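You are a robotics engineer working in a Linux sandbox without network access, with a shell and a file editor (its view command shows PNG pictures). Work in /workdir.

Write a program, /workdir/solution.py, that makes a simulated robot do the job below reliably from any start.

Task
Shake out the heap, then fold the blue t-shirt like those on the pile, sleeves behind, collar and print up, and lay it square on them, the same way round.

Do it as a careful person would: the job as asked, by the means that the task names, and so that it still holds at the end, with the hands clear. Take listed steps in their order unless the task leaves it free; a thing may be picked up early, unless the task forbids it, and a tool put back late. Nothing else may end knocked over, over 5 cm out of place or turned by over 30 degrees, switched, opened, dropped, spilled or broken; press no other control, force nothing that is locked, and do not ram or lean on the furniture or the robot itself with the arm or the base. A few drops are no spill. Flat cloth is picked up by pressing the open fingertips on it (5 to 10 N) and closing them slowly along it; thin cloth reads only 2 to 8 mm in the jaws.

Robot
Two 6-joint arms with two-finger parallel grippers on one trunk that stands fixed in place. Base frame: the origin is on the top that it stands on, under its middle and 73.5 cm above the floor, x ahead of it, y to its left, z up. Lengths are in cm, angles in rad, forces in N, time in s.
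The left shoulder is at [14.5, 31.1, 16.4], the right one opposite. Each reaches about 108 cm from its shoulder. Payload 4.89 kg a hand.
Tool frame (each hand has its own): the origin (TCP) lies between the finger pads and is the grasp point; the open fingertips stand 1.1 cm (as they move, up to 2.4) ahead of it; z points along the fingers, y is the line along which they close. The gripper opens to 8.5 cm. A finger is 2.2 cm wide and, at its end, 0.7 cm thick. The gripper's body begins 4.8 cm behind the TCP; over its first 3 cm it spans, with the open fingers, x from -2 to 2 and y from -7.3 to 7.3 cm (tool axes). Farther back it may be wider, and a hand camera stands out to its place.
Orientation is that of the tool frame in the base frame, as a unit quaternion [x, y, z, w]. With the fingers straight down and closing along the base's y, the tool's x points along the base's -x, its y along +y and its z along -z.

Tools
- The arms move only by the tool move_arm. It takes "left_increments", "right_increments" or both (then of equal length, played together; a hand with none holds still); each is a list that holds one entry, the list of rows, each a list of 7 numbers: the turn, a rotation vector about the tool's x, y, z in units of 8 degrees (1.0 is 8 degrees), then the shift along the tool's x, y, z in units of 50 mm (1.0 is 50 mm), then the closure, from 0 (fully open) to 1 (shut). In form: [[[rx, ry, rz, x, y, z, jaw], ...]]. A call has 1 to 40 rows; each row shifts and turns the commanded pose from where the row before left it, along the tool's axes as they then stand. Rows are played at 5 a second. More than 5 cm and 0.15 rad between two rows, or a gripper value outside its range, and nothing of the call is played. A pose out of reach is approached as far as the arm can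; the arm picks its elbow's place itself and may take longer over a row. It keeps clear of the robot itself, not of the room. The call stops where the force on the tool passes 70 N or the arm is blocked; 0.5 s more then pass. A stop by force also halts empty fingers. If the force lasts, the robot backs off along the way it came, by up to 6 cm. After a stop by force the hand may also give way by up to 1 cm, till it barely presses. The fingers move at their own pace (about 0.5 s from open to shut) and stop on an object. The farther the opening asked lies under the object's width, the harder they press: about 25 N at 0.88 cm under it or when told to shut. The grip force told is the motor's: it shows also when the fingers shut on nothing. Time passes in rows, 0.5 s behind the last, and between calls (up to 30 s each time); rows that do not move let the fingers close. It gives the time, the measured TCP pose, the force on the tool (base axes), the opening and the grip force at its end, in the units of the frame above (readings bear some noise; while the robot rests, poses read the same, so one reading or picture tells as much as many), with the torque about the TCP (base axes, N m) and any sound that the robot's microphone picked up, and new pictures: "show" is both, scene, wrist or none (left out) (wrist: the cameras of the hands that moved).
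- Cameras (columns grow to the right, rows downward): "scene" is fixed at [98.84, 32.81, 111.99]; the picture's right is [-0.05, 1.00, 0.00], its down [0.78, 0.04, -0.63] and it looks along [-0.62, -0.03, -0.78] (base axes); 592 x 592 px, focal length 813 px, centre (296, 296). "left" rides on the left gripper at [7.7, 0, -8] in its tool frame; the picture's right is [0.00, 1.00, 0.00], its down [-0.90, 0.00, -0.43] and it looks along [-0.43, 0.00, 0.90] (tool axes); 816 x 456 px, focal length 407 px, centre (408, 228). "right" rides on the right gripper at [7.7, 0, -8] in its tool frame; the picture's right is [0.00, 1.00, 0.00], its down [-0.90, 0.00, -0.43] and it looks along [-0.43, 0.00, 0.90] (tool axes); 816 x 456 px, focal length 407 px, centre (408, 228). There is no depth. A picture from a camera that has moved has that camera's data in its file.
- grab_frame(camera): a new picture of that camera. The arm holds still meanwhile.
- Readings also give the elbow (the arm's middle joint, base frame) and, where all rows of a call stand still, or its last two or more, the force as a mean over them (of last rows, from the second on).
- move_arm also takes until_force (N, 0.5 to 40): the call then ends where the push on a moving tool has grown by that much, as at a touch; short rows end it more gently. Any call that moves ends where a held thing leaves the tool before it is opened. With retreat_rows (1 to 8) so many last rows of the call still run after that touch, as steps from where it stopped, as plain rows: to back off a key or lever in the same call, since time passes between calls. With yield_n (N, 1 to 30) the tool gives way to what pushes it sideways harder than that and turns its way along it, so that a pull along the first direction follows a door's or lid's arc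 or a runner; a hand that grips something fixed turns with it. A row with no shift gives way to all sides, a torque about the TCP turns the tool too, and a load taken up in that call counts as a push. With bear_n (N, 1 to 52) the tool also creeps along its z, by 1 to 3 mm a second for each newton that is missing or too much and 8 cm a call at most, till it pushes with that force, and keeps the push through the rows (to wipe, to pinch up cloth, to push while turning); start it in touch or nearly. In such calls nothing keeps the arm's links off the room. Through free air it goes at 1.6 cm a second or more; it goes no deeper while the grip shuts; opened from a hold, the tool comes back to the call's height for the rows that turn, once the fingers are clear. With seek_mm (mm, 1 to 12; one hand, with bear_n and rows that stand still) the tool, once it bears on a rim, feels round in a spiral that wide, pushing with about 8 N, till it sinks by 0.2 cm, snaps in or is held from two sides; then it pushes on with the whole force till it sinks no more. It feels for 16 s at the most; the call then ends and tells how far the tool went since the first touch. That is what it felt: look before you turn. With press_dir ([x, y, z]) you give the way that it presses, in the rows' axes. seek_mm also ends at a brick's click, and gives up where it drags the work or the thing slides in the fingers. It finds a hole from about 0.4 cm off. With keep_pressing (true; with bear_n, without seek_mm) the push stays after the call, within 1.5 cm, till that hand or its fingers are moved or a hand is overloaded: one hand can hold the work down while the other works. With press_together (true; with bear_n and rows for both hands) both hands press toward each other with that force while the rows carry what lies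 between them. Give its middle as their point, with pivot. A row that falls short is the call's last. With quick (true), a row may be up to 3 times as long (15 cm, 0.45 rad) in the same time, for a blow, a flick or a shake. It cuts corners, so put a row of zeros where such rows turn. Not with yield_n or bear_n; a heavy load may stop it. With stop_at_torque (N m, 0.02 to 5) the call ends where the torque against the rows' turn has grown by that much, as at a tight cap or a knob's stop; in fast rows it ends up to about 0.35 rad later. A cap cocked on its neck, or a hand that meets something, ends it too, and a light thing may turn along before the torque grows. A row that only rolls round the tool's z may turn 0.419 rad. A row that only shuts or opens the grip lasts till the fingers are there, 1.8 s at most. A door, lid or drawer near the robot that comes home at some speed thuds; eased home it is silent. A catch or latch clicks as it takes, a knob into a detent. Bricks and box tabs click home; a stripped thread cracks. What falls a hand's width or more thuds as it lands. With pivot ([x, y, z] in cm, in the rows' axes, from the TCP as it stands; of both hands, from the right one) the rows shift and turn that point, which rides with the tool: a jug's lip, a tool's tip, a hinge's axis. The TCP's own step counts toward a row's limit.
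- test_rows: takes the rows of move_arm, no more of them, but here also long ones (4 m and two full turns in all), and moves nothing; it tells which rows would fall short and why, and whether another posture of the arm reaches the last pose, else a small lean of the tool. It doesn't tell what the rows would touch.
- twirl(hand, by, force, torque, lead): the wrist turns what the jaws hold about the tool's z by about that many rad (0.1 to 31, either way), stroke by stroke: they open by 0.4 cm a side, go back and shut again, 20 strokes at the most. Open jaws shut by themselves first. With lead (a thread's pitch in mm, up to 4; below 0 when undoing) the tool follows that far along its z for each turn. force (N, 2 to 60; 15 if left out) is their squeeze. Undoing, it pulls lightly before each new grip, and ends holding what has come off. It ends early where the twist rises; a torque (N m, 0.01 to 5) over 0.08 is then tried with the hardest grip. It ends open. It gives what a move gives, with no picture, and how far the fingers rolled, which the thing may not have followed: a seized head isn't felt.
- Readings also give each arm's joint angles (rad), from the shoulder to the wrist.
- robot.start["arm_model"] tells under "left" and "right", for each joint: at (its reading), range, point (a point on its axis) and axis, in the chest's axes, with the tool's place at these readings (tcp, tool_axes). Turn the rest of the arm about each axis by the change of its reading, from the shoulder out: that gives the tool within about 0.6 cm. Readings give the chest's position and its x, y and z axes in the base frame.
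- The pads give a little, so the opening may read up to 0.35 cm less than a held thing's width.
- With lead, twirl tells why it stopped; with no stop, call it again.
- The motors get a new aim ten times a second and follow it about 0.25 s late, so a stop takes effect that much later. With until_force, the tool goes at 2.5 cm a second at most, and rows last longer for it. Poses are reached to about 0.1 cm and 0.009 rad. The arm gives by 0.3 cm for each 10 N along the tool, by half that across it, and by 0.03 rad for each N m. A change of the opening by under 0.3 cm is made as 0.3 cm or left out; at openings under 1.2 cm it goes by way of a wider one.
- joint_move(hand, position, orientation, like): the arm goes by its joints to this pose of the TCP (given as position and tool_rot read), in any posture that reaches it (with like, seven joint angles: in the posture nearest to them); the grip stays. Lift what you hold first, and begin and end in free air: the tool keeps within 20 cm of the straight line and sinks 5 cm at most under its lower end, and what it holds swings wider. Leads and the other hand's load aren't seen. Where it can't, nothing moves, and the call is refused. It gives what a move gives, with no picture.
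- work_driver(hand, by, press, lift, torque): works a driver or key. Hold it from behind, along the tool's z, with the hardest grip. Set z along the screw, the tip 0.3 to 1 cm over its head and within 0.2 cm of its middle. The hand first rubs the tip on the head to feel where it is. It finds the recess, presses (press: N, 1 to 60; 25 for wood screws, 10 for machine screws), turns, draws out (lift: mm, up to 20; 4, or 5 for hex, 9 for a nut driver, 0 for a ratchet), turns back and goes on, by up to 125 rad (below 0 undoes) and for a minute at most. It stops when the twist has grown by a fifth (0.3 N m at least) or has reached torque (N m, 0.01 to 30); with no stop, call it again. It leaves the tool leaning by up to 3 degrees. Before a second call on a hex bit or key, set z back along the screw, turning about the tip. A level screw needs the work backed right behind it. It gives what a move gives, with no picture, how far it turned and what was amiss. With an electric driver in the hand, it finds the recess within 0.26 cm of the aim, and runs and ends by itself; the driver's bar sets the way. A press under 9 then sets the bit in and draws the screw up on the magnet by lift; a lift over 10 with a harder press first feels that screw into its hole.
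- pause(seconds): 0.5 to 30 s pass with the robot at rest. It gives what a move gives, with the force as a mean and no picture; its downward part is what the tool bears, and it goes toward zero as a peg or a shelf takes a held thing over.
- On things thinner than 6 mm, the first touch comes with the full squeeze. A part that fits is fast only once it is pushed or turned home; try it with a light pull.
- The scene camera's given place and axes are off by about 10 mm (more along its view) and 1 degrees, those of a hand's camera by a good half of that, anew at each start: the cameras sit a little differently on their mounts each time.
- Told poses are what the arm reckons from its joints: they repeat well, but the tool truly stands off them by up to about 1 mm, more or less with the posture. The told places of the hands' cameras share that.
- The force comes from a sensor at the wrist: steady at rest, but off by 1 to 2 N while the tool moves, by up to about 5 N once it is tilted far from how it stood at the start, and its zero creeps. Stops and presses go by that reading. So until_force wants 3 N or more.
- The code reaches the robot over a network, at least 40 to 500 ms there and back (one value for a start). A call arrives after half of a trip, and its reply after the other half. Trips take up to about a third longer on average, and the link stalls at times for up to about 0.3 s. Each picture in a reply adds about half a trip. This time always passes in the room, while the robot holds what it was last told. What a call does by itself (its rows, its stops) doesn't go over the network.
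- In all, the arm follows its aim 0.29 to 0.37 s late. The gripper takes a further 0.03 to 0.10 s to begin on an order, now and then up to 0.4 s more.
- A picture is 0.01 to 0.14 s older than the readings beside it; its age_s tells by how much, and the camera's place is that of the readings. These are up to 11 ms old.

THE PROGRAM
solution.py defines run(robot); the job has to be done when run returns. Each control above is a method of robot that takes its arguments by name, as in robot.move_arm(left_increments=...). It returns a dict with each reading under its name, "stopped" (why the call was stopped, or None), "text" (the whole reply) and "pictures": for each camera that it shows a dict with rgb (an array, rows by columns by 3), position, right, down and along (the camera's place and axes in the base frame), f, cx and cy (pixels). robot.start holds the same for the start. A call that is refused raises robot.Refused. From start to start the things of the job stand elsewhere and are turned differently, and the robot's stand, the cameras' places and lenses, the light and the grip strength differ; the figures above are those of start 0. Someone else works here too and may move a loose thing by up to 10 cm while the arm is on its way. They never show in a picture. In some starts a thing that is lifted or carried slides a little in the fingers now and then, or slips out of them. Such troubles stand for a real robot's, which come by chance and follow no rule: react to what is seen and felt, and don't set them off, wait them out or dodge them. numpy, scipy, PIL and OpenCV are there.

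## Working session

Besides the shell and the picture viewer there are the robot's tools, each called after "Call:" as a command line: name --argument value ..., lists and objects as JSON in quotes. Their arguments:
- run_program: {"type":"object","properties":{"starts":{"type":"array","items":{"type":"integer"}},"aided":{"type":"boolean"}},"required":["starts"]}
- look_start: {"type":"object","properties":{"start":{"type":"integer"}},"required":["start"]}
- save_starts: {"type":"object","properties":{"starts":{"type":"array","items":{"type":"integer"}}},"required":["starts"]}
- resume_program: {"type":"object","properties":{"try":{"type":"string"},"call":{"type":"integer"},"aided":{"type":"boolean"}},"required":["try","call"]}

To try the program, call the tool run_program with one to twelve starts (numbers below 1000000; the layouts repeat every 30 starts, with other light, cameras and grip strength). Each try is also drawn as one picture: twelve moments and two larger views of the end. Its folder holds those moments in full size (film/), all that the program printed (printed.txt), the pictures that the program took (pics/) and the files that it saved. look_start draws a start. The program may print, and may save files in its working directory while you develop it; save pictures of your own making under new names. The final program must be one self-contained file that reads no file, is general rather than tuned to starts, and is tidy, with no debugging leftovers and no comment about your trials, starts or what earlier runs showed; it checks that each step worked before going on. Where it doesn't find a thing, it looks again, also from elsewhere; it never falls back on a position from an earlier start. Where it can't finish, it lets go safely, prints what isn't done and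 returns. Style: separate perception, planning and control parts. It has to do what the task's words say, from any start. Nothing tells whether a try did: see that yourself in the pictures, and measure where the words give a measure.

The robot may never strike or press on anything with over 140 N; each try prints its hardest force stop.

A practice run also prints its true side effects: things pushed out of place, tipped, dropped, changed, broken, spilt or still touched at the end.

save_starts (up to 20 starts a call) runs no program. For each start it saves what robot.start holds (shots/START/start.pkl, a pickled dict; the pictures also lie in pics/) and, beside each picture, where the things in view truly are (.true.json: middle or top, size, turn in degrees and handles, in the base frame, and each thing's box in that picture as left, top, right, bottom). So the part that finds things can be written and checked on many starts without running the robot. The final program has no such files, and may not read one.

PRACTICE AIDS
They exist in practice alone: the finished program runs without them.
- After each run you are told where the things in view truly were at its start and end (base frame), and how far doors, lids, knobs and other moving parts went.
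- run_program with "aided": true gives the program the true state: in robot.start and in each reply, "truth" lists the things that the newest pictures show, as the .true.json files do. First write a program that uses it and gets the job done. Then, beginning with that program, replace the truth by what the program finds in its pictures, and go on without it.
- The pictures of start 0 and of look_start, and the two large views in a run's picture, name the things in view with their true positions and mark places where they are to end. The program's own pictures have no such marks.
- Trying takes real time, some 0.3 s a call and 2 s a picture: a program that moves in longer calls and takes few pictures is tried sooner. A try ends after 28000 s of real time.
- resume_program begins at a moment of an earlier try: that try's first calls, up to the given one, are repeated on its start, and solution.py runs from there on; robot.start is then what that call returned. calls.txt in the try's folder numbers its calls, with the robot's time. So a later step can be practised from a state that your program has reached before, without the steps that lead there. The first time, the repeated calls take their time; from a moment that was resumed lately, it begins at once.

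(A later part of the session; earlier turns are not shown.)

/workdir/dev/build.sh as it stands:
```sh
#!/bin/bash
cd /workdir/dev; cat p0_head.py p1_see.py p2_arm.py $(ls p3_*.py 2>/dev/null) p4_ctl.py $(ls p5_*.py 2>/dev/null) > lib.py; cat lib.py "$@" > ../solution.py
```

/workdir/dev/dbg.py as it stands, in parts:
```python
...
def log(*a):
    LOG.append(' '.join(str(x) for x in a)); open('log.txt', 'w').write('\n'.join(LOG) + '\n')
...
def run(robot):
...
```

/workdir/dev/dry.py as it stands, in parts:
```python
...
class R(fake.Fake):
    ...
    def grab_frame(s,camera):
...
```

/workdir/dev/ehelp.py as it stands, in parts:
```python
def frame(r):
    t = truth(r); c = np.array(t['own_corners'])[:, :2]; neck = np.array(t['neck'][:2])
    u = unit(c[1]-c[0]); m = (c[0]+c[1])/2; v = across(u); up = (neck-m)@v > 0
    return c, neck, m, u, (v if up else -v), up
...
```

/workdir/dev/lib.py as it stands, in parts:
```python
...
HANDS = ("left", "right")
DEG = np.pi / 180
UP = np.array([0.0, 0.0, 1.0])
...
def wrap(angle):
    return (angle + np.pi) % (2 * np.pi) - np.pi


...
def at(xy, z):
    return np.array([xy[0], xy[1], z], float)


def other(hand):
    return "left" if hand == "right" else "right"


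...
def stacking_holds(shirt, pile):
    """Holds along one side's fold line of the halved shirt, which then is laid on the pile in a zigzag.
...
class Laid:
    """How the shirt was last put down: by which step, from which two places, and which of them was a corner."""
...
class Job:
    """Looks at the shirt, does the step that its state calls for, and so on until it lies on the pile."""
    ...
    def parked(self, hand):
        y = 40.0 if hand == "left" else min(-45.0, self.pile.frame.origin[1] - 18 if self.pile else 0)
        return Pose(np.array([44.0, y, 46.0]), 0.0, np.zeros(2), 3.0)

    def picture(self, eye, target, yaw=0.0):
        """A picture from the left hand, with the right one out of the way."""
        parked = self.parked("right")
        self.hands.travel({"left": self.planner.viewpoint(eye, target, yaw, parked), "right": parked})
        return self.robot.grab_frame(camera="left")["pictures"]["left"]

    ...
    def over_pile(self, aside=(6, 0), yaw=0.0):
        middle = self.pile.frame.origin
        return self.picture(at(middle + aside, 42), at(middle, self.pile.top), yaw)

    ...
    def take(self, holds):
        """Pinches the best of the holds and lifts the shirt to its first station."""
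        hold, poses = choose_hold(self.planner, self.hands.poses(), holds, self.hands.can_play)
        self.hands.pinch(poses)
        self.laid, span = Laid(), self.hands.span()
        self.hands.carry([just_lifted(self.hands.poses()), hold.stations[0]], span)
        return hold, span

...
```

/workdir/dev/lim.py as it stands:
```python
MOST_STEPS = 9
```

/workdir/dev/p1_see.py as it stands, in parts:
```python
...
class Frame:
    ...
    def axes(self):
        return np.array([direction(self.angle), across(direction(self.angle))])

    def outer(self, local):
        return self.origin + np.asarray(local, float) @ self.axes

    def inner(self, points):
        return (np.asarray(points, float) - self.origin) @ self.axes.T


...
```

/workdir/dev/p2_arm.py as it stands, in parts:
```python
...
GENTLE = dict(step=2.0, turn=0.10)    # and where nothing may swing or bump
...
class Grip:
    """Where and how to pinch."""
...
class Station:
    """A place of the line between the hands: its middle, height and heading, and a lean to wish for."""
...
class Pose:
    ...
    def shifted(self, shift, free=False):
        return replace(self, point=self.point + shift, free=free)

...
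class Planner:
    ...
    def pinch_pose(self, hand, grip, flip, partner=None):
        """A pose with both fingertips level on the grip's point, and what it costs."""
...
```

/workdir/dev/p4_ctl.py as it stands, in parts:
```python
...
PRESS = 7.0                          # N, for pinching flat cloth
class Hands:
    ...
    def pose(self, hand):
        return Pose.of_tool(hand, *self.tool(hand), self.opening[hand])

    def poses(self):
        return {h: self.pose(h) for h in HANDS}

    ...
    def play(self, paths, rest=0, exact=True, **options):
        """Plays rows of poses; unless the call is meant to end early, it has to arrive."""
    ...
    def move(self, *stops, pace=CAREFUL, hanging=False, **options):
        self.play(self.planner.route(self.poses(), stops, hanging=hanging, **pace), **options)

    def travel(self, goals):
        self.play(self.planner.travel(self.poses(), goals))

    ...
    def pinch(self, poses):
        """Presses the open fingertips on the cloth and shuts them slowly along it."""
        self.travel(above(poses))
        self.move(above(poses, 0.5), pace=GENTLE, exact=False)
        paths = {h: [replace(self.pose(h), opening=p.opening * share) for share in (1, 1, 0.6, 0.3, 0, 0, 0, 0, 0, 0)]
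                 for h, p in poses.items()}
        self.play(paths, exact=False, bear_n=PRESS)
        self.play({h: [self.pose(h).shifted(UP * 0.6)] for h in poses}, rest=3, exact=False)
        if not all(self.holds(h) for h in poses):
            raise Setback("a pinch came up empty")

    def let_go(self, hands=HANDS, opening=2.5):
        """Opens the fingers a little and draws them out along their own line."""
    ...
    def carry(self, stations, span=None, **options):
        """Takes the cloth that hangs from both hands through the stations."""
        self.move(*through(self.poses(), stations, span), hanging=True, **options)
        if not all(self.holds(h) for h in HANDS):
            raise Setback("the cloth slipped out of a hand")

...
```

View /workdir/pics/b21.png

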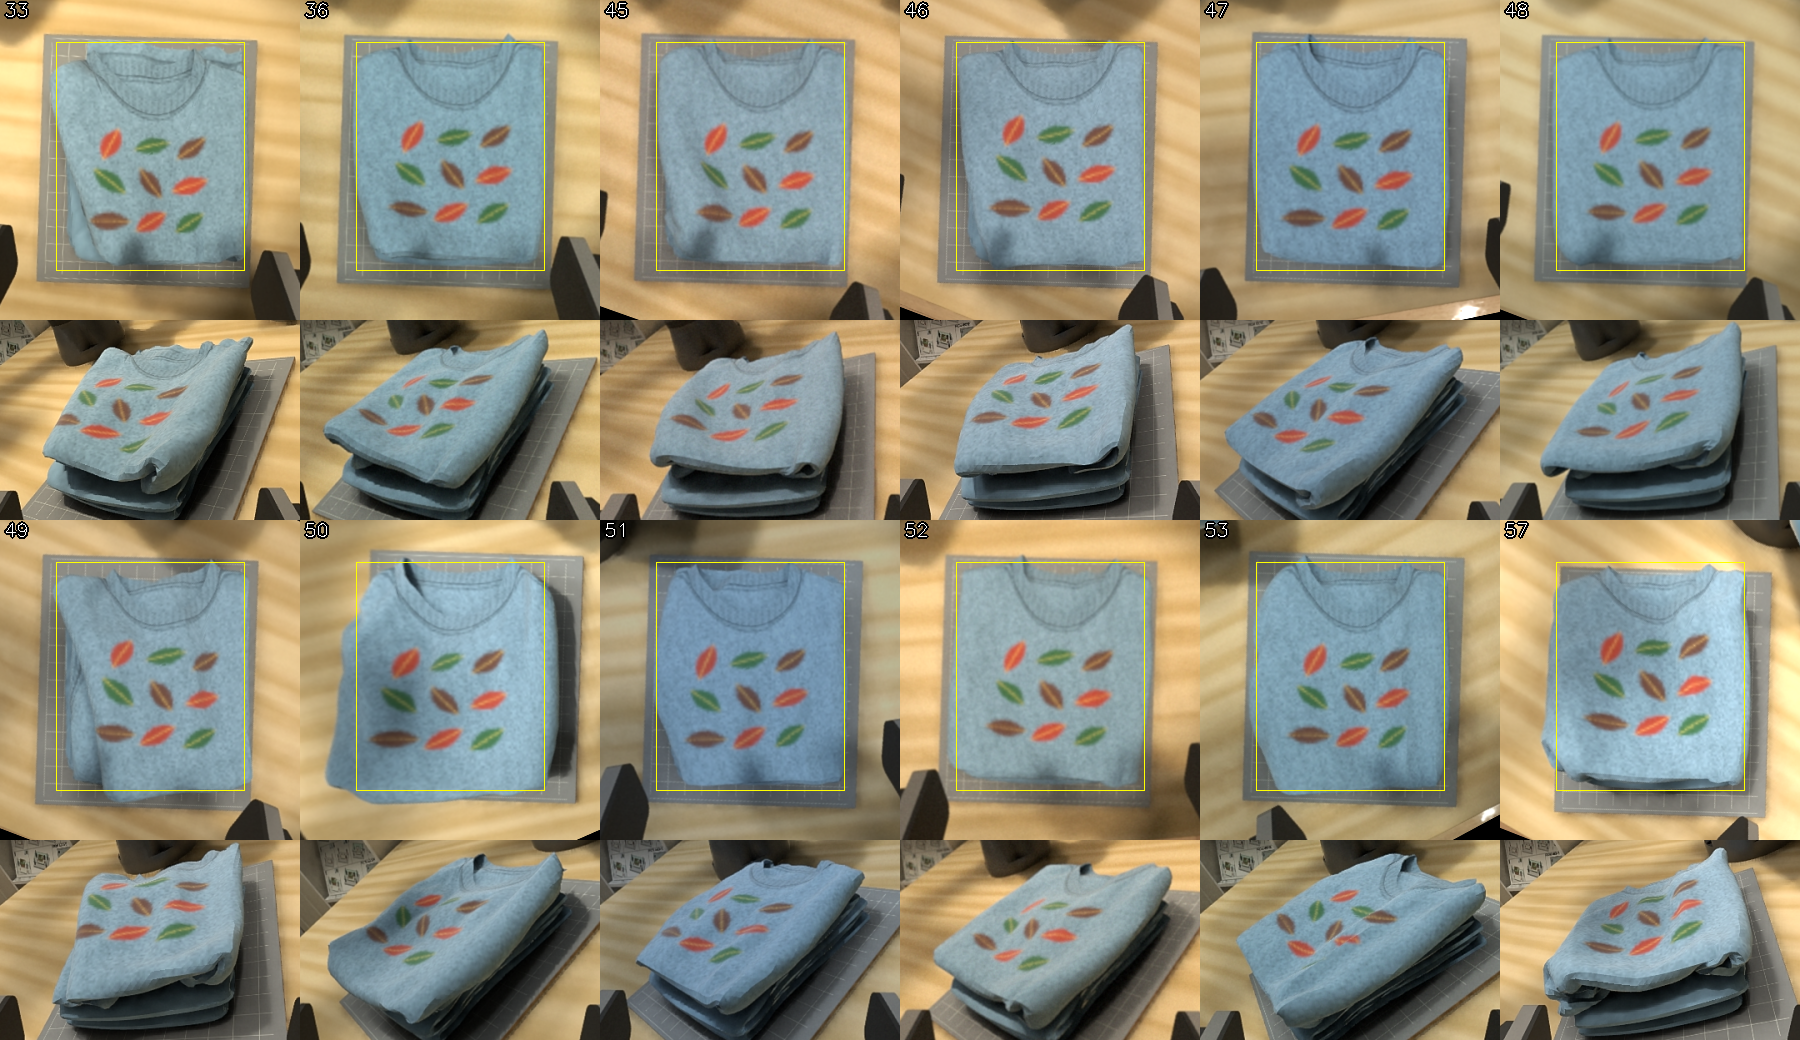

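View /workdir/pics/a21.png

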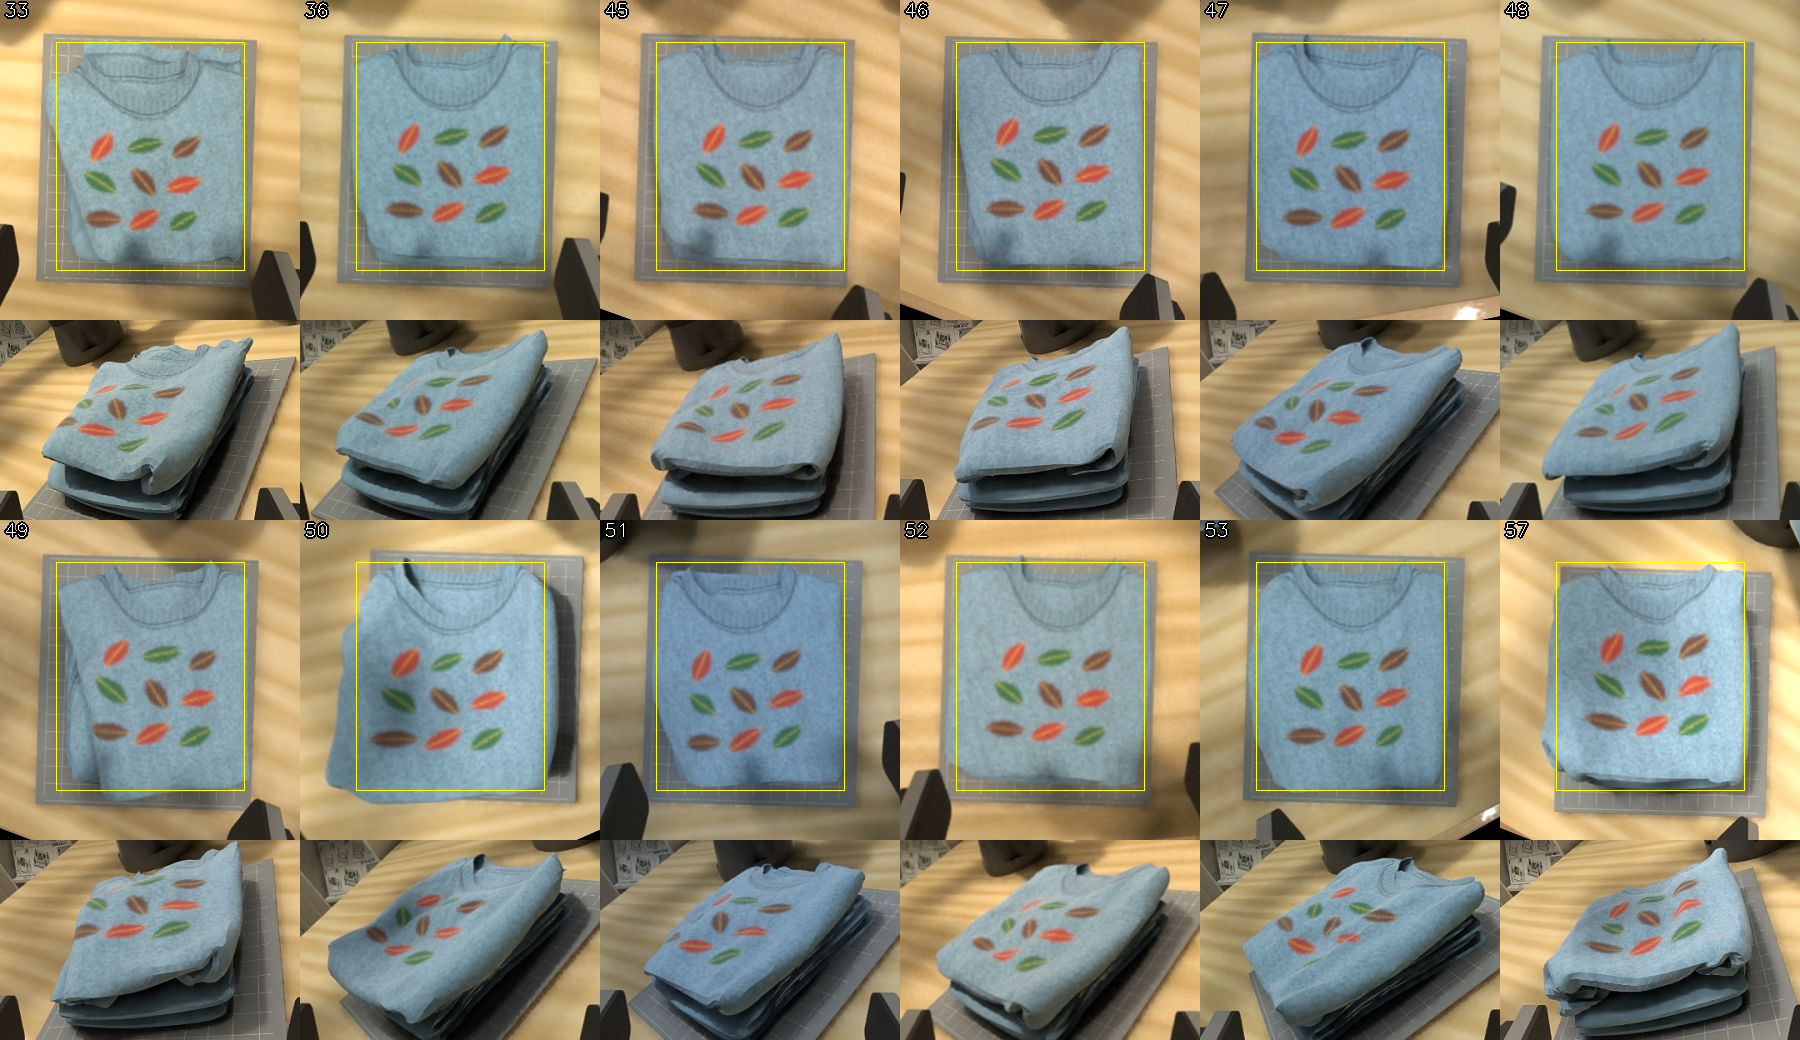

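```bash
cd /workdir; cat dev/looks.py; cat dev/x1.py; python3 - <<'E'
import glob,cv2,numpy as np
ims=[]
for d in sorted(glob.glob('runs/021_start*'),key=lambda d:int(d.split('start')[1])):
    f=sorted(glob.glob(d+'/see*.png'))[-1]; m=cv2.imread(f); cv2.putText(m,d.split('start')[1],(4,16),0,0.6,(0,0,0),2); ims.append(m)
    L=[l for l in open(d+'/log.txt') if l.startswith('HOLD')]; print(d[-2:],L[-1].strip())
cv2.imwrite('pics/m.png',np.vstack([np.hstack(ims[:6]),np.hstack(ims[6:])]))
E
```

```text
"""All look pictures of the unaided runs, as (name, Shirt, pile, room)."""
import sys,os,glob,re,pickle; sys.path.insert(0,'/workdir/dev')
from cam import load
from lib import *
from fin2 import state
def looks(runs):
    for d in sorted(sum([glob.glob(f'/workdir/runs/{r}_start*') if '_' not in r else [f'/workdir/runs/{r}'] for r in runs],[])):
        if not os.path.exists(d+'/state.pkl'): continue
        mount,pile=state(d); fs=[f for f in sorted(glob.glob(d+'/pics/*.png')) if not os.path.basename(f).startswith('000')]
        L=open(d+'/log.txt').read(); m=re.search(r'front=([0-9.]+), left=([0-9.]+)',L); room=Room(float(m[1]),float(m[2]),-24); n=-1
        for l in L.split('\n'):
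            if 'grab_frame' in l: n+=1
            if l.startswith('SEE'):
                v=TopView(Picture(load(fs[n]),mount),0.6)
                yield d.split('/')[-1].replace('_start','.')[1:]+'.'+l.split()[1], find_shirt(v,pile,room), pile, room
def px(p): return (int((p[1]-CORNER[1])*SCALE), int((p[0]-CORNER[0])*SCALE))
def draw(shirt):
    return np.ascontiguousarray(np.clip(shirt.view.rgb*(170/np.median(shirt.view.rgb[shirt.mask][:, 2])), 0, 255).astype(np.uint8))
def tile(m,shirt,name,w=225):
    c=int(np.clip(px(shirt.centre)[0],160,620)); m=cv2.resize(m[50:330,c-160:c+160],(w,w*7//8),interpolation=cv2.INTER_AREA)
    cv2.putText(m,name,(3,13),0,0.42,(0,0,0),3);cv2.putText(m,name,(3,13),0,0.42,(255,255,255),1); return m
def sheet(ims,cols,out='/workdir/pics/m.png'):
    while len(ims)%cols: ims.append(ims[0]*0)
    cv2.imwrite(out,np.vstack([np.hstack(ims[i:i+cols]) for i in range(0,len(ims),cols)])[:,:,::-1])


def snap(job, tag, cams=('left', 'right', 'scene')):
    for c in cams:
        d = job.robot.grab_frame(camera=c)['pictures'][c]
        if not DRY: cv2.imwrite(f'x_{tag}_{c}.jpg', np.asarray(d['rgb'])[..., ::-1], [1, 92])
    log('SNAP', tag)
def mix(a, b, s): return Station(a.middle+s*(b.middle-a.middle), a.z+s*(b.z-a.z), a.angle)
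def fold_onto_pile(self, shirt):
    hold, span = self.take(stacking_holds(shirt, self.pile)); S = hold.stations; H = self.hands
    H.carry(S[1:2], span, rest=3); snap(self, 'a0')
    H.carry(S[2:3], span, rest=3); snap(self, 'a1')
    H.carry([S[3], mix(S[3], S[4], 0.55)], span); snap(self, 'a2')
    H.carry(S[4:5], span); snap(self, 'a3')
    H.carry([mix(S[4], S[5], 0.55)], span); snap(self, 'a4')
    H.carry(S[5:], span); snap(self, 'a5')
    # again, tauter and with a longer drag
    H.carry([mix(S[4], S[5], 0.4), mix(S[2], S[4], 0.5), S[2]], span, rest=2); snap(self, 'b0')
    span += 1.2
    H.carry(S[2:3], span, rest=3); snap(self, 'b1')
    H.carry([S[3], mix(S[3], S[4], 0.55)], span); snap(self, 'b2')
    H.carry(S[4:5], span); snap(self, 'b3')
    H.carry([mix(S[4], S[5], 0.55)], span); snap(self, 'b4')
    self.put_down('stacked', S[5:], span)
Job.fold_onto_pile = fold_onto_pile
33 HOLD {'right': ([29.9, 35.5], 0, [-10.0, -0.0]), 'left': ([47.5, 35.6], 0, [-30.0, -0.0])}
36 HOLD {'right': ([30.2, 28.3], 0, [0.0, 0.0]), 'left': ([47.3, 28.3], 0, [-20.0, -0.0])}
45 HOLD {'right': ([30.2, 31.1], 0, [-10.0, 0.0]), 'left': ([47.4, 31.1], 0, [-30.0, 0.0])}
46 HOLD {'left': ([30.2, 20.1], 0, [0.0, -0.0]), 'right': ([47.5, 19.9], 0, [-10.0, 0.0])}
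47 HOLD {'left': ([30.1, 20.7], 1, [0.0, 0.0]), 'right': ([47.5, 21.0], 1, [-10.0, -0.0])}
48 HOLD {'right': ([30.3, 34.2], 1, [-10.0, -0.0]), 'left': ([47.6, 34.4], 1, [-30.0, -0.0])}
49 HOLD {'left': ([29.9, 20.7], -1, [0.0, -0.0]), 'right': ([47.3, 20.4], -1, [-10.0, 0.0])}
50 HOLD {'left': ([47.8, 17.7], 1, [0.0, 0.0]), 'right': ([30.3, 17.4], 1, [20.0, 0.0])}
51 HOLD {'left': ([31.0, 20.7], 2, [0.0, 0.0]), 'right': ([47.9, 21.2], 2, [-20.0, -1.0])}
52 HOLD {'right': ([30.6, 32.2], 0, [-10.0, 0.0]), 'left': ([47.5, 32.1], 0, [-30.0, 0.0])}
53 HOLD {'left': ([29.3, 20.9], 0, [0.0, 0.0]), 'right': ([47.0, 21.1], 0, [-10.0, -0.0])}
57 HOLD {'left': ([48.2, 18.2], 1, [0.0, 0.0]), 'right': ([31.1, 17.8], 1, [20.0, 0.0])}
```

View /workdir/pics/m.png

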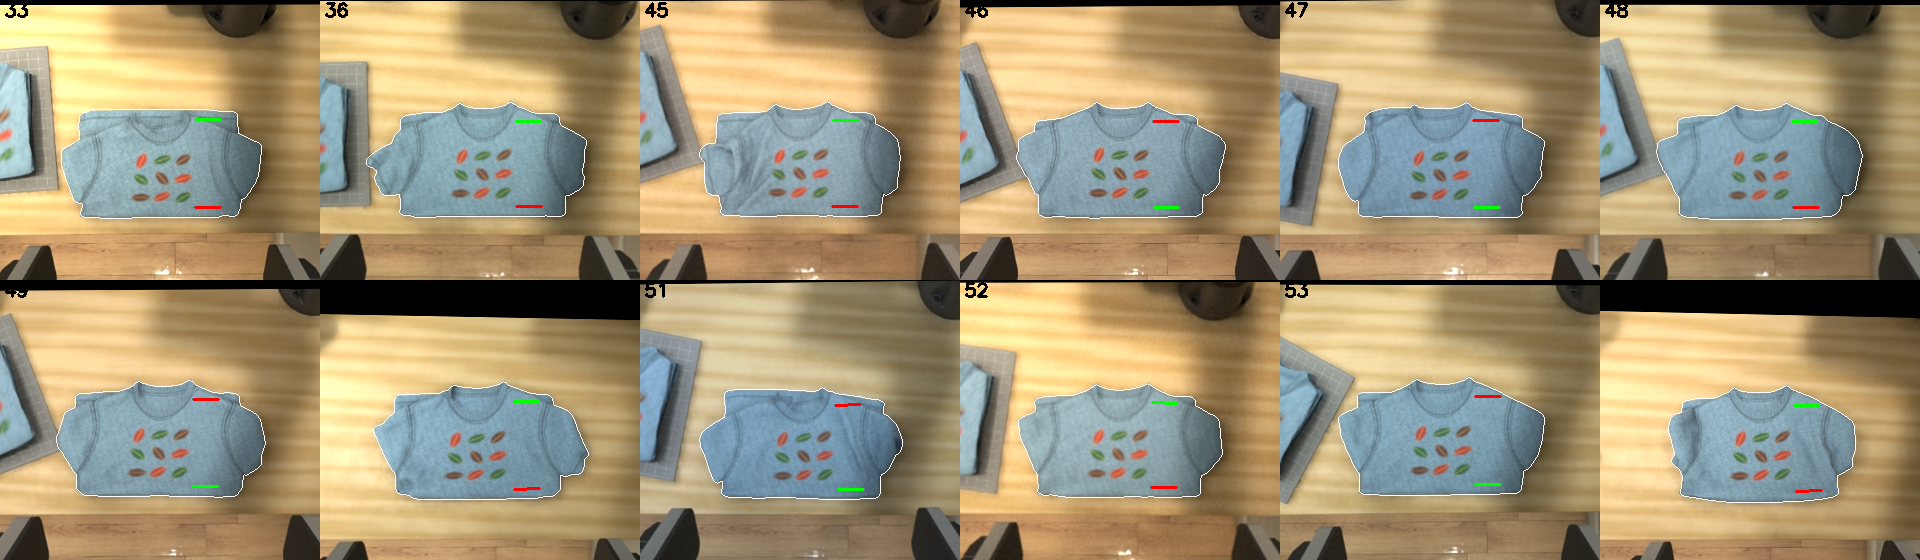

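```bash
cd /workdir; grep -n -B4 -A3 "70 N\|passed" runs/021_start46/log.txt | grep -v own | cut -c1-330 | head -20; cat runs/021_start46/printed.txt | head -20; cat dev/dry.py; grep -h "bear_n" runs/021_start*/log.txt | sed -E 's/.*wall=[0-9]+ //' | cut -c1-150 | awk 'NR%6==0'
```

```text
25-#15 test every row is in reach
26-HOLD {'right': ([32.6, 29.0], 36, [0.0, 0.0]), 'left': ([15.6, 16.6], 36, [16.0, 12.0])}
27-#16 move_arm 14 ['quick'] t=24.3 wall=33 | [15.0, 16.2, 6.1] F[0.9, 0.0, 0.4] w3.04 g0.0 | [32.5, 29.0, 6.3] F[0.0, -0.1, 0.4] w2.99 g0.0
28-#17 move_arm 2 [] t=25.6 wall=39 | [15.0, 16.1, 2.6] F[0.2, 0.1, 0.5] w3.04 g0.3 | [32.6, 29.0, 2.8] F[0.5, -0.6, 0.4] w2.99 g0.0
29:#18 move_arm 10 ['bear_n'] t=28.4 wall=73 | [15.0, 16.0, 2.6] F[0.0, -0.1, 1.2] w0.32 g33.6 | [32.6, 29.1, 2.7] F[0.2, 0.0, 1.4] w0.27 g36.9 STOP stopped in row 6 (left hand): the force on the tool passed its limit at 70 N (the readings are from after the 
30-#19 move_arm 4 [] t=30.0 wall=95 | [15.0, 16.1, 3.2] F[0.7, -0.1, -0.4] w0.32 g33.3 | [32.6, 29.1, 3.2] F[-0.1, 0.1, -0.4] w0.27 g36.7
31-#20 move_arm 28 [] t=36.7 wall=187 | [36.4, 22.5, 40.2] F[-0.7, 0.3, -0.7] w0.27 g32.1 | [36.0, 1.4, 40.2] F[0.3, 0.3, -0.3] w0.27 g36.0
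32-#21 move_arm 4 ['until_force'] t=43.4 wall=259 | [36.1, 36.0, 40.3] F[0.2, -1.9, -0.4] w0.27 g32.8 | [36.1, -12.2, 40.4] F[-0.5, 1.9, -0.5] w0.27 g36.6 STOP stopped in row 4 (left hand): the force on the tool changed by as much as was asked; the commanded pose now li
shirt shaken out
shirt turned
shirt laid flat
shirt halved
shirt stacked
#!/usr/bin/env python3
"""dry.py starts... : runs solution.py on a kinematic fake with pictures pasted together from earlier runs"""
import sys,os,time,json,glob,pickle; sys.path[:0]=['/workdir','/workdir/dev','/tmp']; os.chdir('/tmp')
import solution as S, fake, numpy as np, cv2
from cam import load
from fin import PILES
if os.environ.get("W"): import why
PILES.setdefault(21,dict(centre=[32.5,-21,3],yaw=80))
def tex(f,z,lane):
    v=S.TopView(S.Picture(load('/workdir/runs/'+f)),z); m=v.cloth()&(S.CELLS[...,0]>9)&(S.CELLS[...,0]<58)
    m=min(S.pieces(m,100),key=lambda p: abs(S.CELLS[p][:,1].mean()-lane)); return v.rgb*(170/np.median(v.rgb[m][:,2])),S.grown(m,0.2),lane
lane=lambda k: min(max(PILES[k]['centre'][1]+15,-12)+21,27)
T=dict(heap=tex('016_start14/pics/002_left.png',.6,24),right=tex('016_start14/pics/017_left.png',.6,lane(14)),wrong=tex('016_start16/pics/017_left.png',.6,lane(16)),
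  turned=tex('016_start16/pics/029_left.png',.6,20),flat=tex('016_start14/pics/031_left.png',.6,lane(14)),half=tex('016_start14/pics/042_left.png',.6,lane(14)),junk=tex('016_start2/pics/018_left.png',.6,lane(2)))
PT=tex('015_start14/pics/009_left.png',4.5,PILES[14]['centre'][1]); PF=S.Frame(np.array(PILES[14]['centre'][:2]),(PILES[14]['yaw']-90)*S.DEG)
def paste(img,t,P):
    c=((P-S.CORNER)*S.SCALE)[...,::-1].astype('f4'); m=cv2.remap(t[1].astype('f4'),c,None,cv2.INTER_LINEAR)[...,None]
    return img*(1-m)+m*cv2.remap(t[0].astype('f4'),c,None,cv2.INTER_LINEAR)
class R(fake.Fake):
    def __init__(s,k,seq):
        super().__init__(k); s.k=k; s.seq=seq; s.was=False; s.front,s.left=(57.5,55) if k in (20,27) else (52.5,73)
        s.pile=S.Frame(np.array(PILES[k]['centre'][:2]),(PILES[k]['yaw']-90)*S.DEG)
    def move_arm(s,**kw):
        r=super().move_arm(**kw); now=min(r['left_width'],r['right_width'])<0.3
        if s.was and not now: s.seq=s.seq[1:]
        s.was=now; return r
    def grab_frame(s,camera):
        s.t+=0.3
        if camera=='scene': return dict(stopped=None,pictures=dict(scene=s.start['pictures']['scene']))
        Rm=S.Rotation.from_quat(s.r[camera+'_tool_rot']); A=Rm.as_matrix()@S.CAMERA_AXES
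        d=dict(position=np.array(s.r[camera+'_position'])+Rm.apply(S.CAMERA_PLACE),right=A[:,0],down=A[:,1],along=A[:,2],f=407.,cx=408.,cy=228.)
        p=S.Picture(d); px=np.stack(np.meshgrid(np.arange(816),np.arange(456)),-1); P=p.on_level(px,0.3)
        img=np.where((P[...,:1]<s.front),[215,170,110],[170,120,80]).astype('f4'); img[P[...,1]>s.left]=[120,115,105]
        st=s.seq[0]
        if st=='heap':
            Q=P-([5,-20] if s.k in (20,27) else 0)
            if s.k not in (2,7,8,10,11,13,14,15,16,17,19,21,22,24,25,27): Q=48-Q
        elif st=='turned': Q=P-[0,max(max(PILES[s.k]['centre'][1]+15,-12)+6,8)-8]
        elif st!='done': Q=P-[0,lane(s.k)-T[st][2]]
        if st!='done': img=paste(img,T[st],Q)
        img=paste(img,PT,PF.outer(s.pile.inner(p.on_level(px,4.5 if st!='done' else 7.5))))
        d['rgb']=img.clip(0,255).astype('u1'); return dict(stopped=None,pictures={camera:d})
for a in sys.argv[1:]:
    k=int(a.rstrip('jw')); wrong=(k not in (2,7,8,10,11,13,14,15,16,17,19,21,22,24,25,27)) or 'w' in a
    r=R(k,['heap']+['junk']*a.count('j')+(['wrong','turned'] if wrong else ['right'])+['flat','half','done'])
    S.shows_print=lambda *x: r.seq[0]=='wrong'
    out=[]; S.print=lambda *x: out.append(' '.join(map(str,x))); t=time.time()
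    if hasattr(S,'LOG'): S.LOG.clear(); S.DRY=True
    S.run(r); print(a,round(r.t),round(time.time()-t),' | '.join(out)[:600])
| [32.0, 31.4, 2.8] F[1.0, 0.2, 6.8] w0.79 g3.5 | [17.4, 15.5, 2.6] F[-0.3, 0.0, 7.0] w0.36 g17.2
| [25.6, 37.7, 2.7] F[1.9, 1.5, 7.7] w0.73 g2.6 | [24.6, 12.1, 2.6] F[0.4, -0.4, 7.3] w0.73 g3.0
| [20.0, 8.8, 2.6] F[-1.0, 0.9, 11.9] w0.32 g39.9 | [47.9, 9.2, 2.7] F[-0.1, -1.3, 7.0] w0.83 g4.6
| [43.6, 26.0, 2.6] F[0.9, -0.5, 5.5] w0.4 g19.6 | [41.6, -2.7, 2.6] F[-1.5, -1.5, 7.4] w0.4 g16.8
| [48.9, 34.4, 2.9] F[-0.3, -0.8, 8.1] w0.61 g14.4 | [30.7, 34.3, 2.9] F[0.9, 0.3, 6.4] w0.71 g10.9
| [36.9, 11.8, 2.7] F[0.8, 0.7, 5.0] w0.36 g39.7 | [22.4, -4.7, 2.6] F[-0.3, 1.0, 7.9] w0.28 g44.0
| [24.7, 26.9, 2.8] F[-1.0, -1.6, 6.5] w0.24 g38.8 | [24.6, 0.5, 2.6] F[0.8, -0.9, 7.0] w0.44 g28.5
| [20.5, 9.5, 2.7] F[1.1, -0.1, 3.5] w0.43 g26.9 | [46.6, 9.3, 2.7] F[-0.3, 0.5, 6.9] w0.43 g26.5
| [42.8, 24.0, 2.6] F[-0.1, 0.4, 6.4] w0.33 g21.4 | [44.0, -4.4, 2.6] F[1.5, -0.9, 7.2] w0.41 g14.3
```

```bash
cd /workdir; grep -h "passed its limit" runs/0{17,18,19,20,21}_start*/log.txt | cut -c1-60,150-400; grep -c bear_n runs/0{17,18,21}_start*/log.txt | awk -F: '{s+=$2} END {print s}'; grep -h "bear_n" runs/021_start46/calls.txt | head -2 | cut -c1-600; sed -n 18,19p runs/021_start46/calls.txt | cut -c1-900
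```

```text
#18 move_arm 10 ['bear_n'] t=28.4 wall=73 | [15.0, 16.0, 2.6pped in row 6 (left hand): the force on the tool passed its limit at 70 N (the readings are from after the 
190
18 28.4 s move_arm
19 30.0 s move_armgrep: runs/019_start*/log.txt: No such file or directory
grep: runs/020_start*/log.txt: No such file or directory
```

```bash
cd /workdir; python3 - <<'E'
import re
p='dev/p4_ctl.py'; s=open(p).read()
old=s[s.index("        paths = {h: [replace(self.pose(h), opening=p.opening * share)"):s.index("        self.play(paths, exact=False, bear_n=PRESS)")]
new='''        shares = (1, *np.linspace(1, 0, 7))
        paths = {h: [replace(self.pose(h), opening=p.opening * share) for share in shares] for h, p in poses.items()}
'''
s=s.replace(old,new).replace("self.play(paths, exact=False, bear_n=PRESS)","self.play(paths, rest=4, exact=False, bear_n=PRESS)")
open(p,'w').write(s)
E
cat > dev/x4.py <<'E'


def snap(job, tag, hand=None):
    for c in ['scene']+([hand] if hand else []):
        d = job.robot.grab_frame(camera=c)['pictures'][c]
        if not DRY: pickle.dump(d, open(f'x_{tag}_{"scene" if c == "scene" else "hand"}.pkl', 'wb'))
    log('SNAP', tag, {h: (job.pile.frame.inner(p.point[:2]).round(1).tolist(), round(p.point[2], 1), (job.pile.frame.axes @ p.lean/DEG).round().tolist()) for h, p in job.hands.poses().items()})
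def mix(a, b, s): return Station(a.middle+s*(b.middle-a.middle), a.z+s*(b.z-a.z), a.angle)
def stereo(job, tag):
    P = [job.over_pile((0, 6), -60*DEG), job.over_pile((10, 8), 60*DEG), job.over_pile()]
    c = job.pile.frame.origin; P.append(job.picture(at(c+[20, 24], 24), at(c, 4), 0.6))
    if not DRY: pickle.dump(P, open(f'x_{tag}.pkl', 'wb'))
    log('STEREO', tag)
def fold_onto_pile(self, shirt):
    hold, span = self.take(stacking_holds(shirt, self.pile)); S = hold.stations; H = self.hands; F = self.pile.frame
    side = np.sign(F.inner(S[5].middle)[1]); out = side*F.axes[1]; span += 1
    fh = 'left' if abs(wrap(S[5].angle-F.angle)) < 1 else 'right'
    go = lambda st, **k: H.carry(st, span, pace=GENTLE, **k)
    H.carry(S[1:3], span, rest=10)
    go([S[3]]); snap(self, 'a0', fh)
    go([mix(S[3], S[4], 0.65)]); snap(self, 'a1', fh)
    go(S[4:5]); snap(self, 'a2', fh)
    go([mix(S[4], S[5], 0.5)]); snap(self, 'a3')
    go(S[5:]); snap(self, 'a4')
    def up(): H.carry([mix(S[4], S[5], 0.4), mix(S[2], S[4], 0.5), S[2]], span, rest=10, pace=dict(step=3.0, turn=0.1))
    up()
    deep = Station(S[4].middle-4*out, S[4].z-4, S[4].angle)
    go([S[3], deep], rest=2); snap(self, 'b2')
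    go(S[5:]); snap(self, 'b4')
    up()
    skew = Station(S[4].middle-1.3*out, S[4].z, S[4].angle-side*2.5/span)
    early = Station(S[3].middle-1.3*out, S[3].z, S[3].angle-side*2.5/span)
    go([early, skew], rest=2); snap(self, 'c2')
    end = Station(S[5].middle-1.0*out, S[5].z, S[5].angle, tuple(-40*DEG*out))
    try: go([end])
    except NoWay: log('NOLEAN'); go(S[5:])
    snap(self, 'c4')
    self.laid = Laid('stacked', np.array([H.pose(h).point[:2] for h in HANDS])); H.let_go()
Job.fold_onto_pile = fold_onto_pile
def pat(job, down, sideways, yaw, opening):
    pile = job.pile
    grip = Grip(at(pile.frame.outer([down, sideways]), pile.top+6), pile.frame.angle+yaw, 30*DEG, opening)
    ways = []
    for h, flip in product(HANDS, (0, np.pi)):
        try: p, c = job.planner.pinch_pose(h, grip, flip, job.parked(other(h))); ways.append((c+3*(h == 'right'), h, p))
        except NoWay: pass
    _, h, p = min(ways, key=lambda w: w[0])
    if np.linalg.norm(job.hands.pose(other(h)).point-job.parked(other(h)).point) > 2: job.hands.travel({other(h): job.parked(other(h))})
    job.hands.travel({h: p})
    job.hands.move({h: p.shifted(-UP*7)}, pace=dict(step=0.5, turn=0.1), exact=False, until_force=4)
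    job.hands.move({h: p})
_finale = finale
def finale(job):
    _finale(job)
    if job.laid.step != 'stacked': return
    pile = job.pile; side = np.sign(pile.frame.inner(job.laid.ends.mean(0))[1]); w = pile.half[1]
    stereo(job, 's0')
    for down in (5.5, -5.5): pat(job, down, side*(w-1.5), np.pi/2, 6.5)
    stereo(job, 's1')
    for inside in (4, 1.5):
        for down in (5.5, -5.5): pat(job, down, -side*(w-inside), np.pi/2, 6.5)
    stereo(job, 's2')
_work = Job.work
fault_on_pile = lambda *a: None
E
bash dev/build.sh dbg.py lim.py x4.py; python3 dev/dry.py 3 19 20 27 2>&1 | tail -20
```

```text
3 241 15 shirt shaken out | shirt turned | shirt laid flat | shirt halved | shirt stacked
19 218 11 shirt shaken out | shirt laid flat | shirt halved | shirt stacked
20 235 14 shirt shaken out | shirt turned | shirt laid flat | shirt halved | shirt stacked | CRASH P*7)}, pace=dict(step=0.5, turn=0.1), exact=False, until_force=4)
    ~~~~~~~~~~~~~~^^^^^^^^^^^^^^^^^^^^^^^^^^^^^^^^^^^^^^^^^^^^^^^^^^^^^^^^^^^^^^^^^^^^^^^^^^^^^^^^^^
  File "/workdir/solution.py", line 1047, in move
    self.play(self.planner.route(self.poses(), stops, hanging=hanging, **pace), **options)
              ~~~~~~~~~~~~~~~~~~^^^^^^^^^^^^^^^^^^^^^^^^^^^^^^^^^^^^^^^^^^^^^^
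  File "/workdir/solution.py", line 691, in route
    raise NoWay("no clear path")
solution.NoWay: no clear path

27 222 13 shirt shaken out | shirt laid flat | shirt halved | shirt stacked
```

```bash
cd /workdir; python3 - <<'E'
p='dev/x4.py'; s=open(p).read()
s=s.replace("pile.top+6), pile.frame","pile.top), pile.frame").replace("job.hands.travel({h: p})","p = p.shifted(UP*6); job.hands.travel({h: p})").replace("-UP*7","-UP*6.5")
open(p,'w').write(s)
E
bash dev/build.sh dbg.py lim.py x4.py; python3 dev/dry.py 3 19 20 27 6 15 16 17 2>&1 | tail -20;  cat > /tmp/t8.py <<'E'
import sys,os; sys.argv=['dry']+sys.argv[1:]
exec(open('/workdir/dev/dry.py').read().replace("S.run(r);","S.run(r); print([l for l in S.LOG if 'c4' in l or 'NOLEAN' in l or 'a2' in l]);"))
E
python3 /tmp/t8.py 3 19 20 27 6 15 16 17 | grep SNAP | sed 's/np.float64//g'
```

```text
3 240 14 shirt shaken out | shirt turned | shirt laid flat | shirt halved | shirt stacked
19 216 10 shirt shaken out | shirt laid flat | shirt halved | shirt stacked
20 245 11 shirt shaken out | shirt turned | shirt laid flat | shirt halved | shirt stacked
27 221 10 shirt shaken out | shirt laid flat | shirt halved | shirt stacked
6 239 12 shirt shaken out | shirt turned | shirt laid flat | shirt halved | shirt stacked
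15 218 12 shirt shaken out | shirt laid flat | shirt halved | shirt stacked
16 215 10 shirt shaken out | shirt laid flat | shirt halved | shirt stacked
17 213 10 shirt shaken out | shirt laid flat | shirt halved | shirt stacked
["SNAP a2 {'left': ([8.8, -9.3], (23.4), [-10.0, 1.0]), 'right': ([-9.5, -9.3], (23.4), [-2.0, -20.0])}", "SNAP c4 {'left': ([8.8, 6.8], (6.3), [-10.0, -39.0]), 'right': ([-9.5, 6.8], (6.3), [0.0, -40.0])}"]
["SNAP a2 {'left': ([-9.6, -9.2], (23.3), [11.0, -26.0]), 'right': ([8.7, -9.2], (23.3), [0.0, 0.0])}", "SNAP c4 {'left': ([-9.6, 6.7], (6.3), [-4.0, -49.0]), 'right': ([8.7, 6.7], (6.3), [-5.0, -27.0])}"]
["SNAP a2 {'left': ([-9.5, -9.2], (23.4), [-7.0, -53.0]), 'right': ([8.8, -9.2], (23.4), [0.0, 0.0])}", "SNAP c4 {'left': ([-9.5, 6.7], (6.3), [2.0, -50.0]), 'right': ([8.8, 6.7], (6.3), [-2.0, -30.0])}"]
["SNAP a2 {'left': ([-9.5, -9.2], (23.3), [-22.0, -57.0]), 'right': ([8.8, -9.2], (23.3), [-9.0, 5.0])}", "SNAP c4 {'left': ([-9.5, 6.7], (6.3), [-22.0, -38.0]), 'right': ([8.8, 6.7], (6.3), [-21.0, -16.0])}"]
["SNAP a2 {'left': ([8.8, -9.2], (23.4), [-41.0, -7.0]), 'right': ([-9.5, -9.2], (23.4), [-20.0, 1.0])}", "SNAP c4 {'left': ([8.8, 6.7], (6.3), [-10.0, -39.0]), 'right': ([-9.5, 6.7], (6.3), [-0.0, -40.0])}"]
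["SNAP a2 {'left': ([8.8, -9.2], (23.4), [-38.0, 13.0]), 'right': ([-9.5, -9.2], (23.4), [-22.0, -3.0])}", "SNAP c4 {'left': ([8.8, 6.7], (6.3), [-15.0, -24.0]), 'right': ([-9.5, 6.7], (6.3), [-6.0, -27.0])}"]
["SNAP a2 {'left': ([-9.5, -9.2], (23.4), [11.0, -26.0]), 'right': ([8.8, -9.2], (23.4), [0.0, 0.0])}", "SNAP c4 {'left': ([-9.5, 6.7], (6.3), [-4.0, -49.0]), 'right': ([8.8, 6.7], (6.3), [-5.0, -27.0])}"]
["SNAP a2 {'left': ([-9.5, -9.2], (23.4), [10.0, 2.0]), 'right': ([8.8, -9.2], (23.4), [0.0, 0.0])}", "SNAP c4 {'left': ([-9.5, 6.7], (6.3), [10.0, -38.0]), 'right': ([8.8, 6.7], (6.3), [0.0, -40.0])}"]
```

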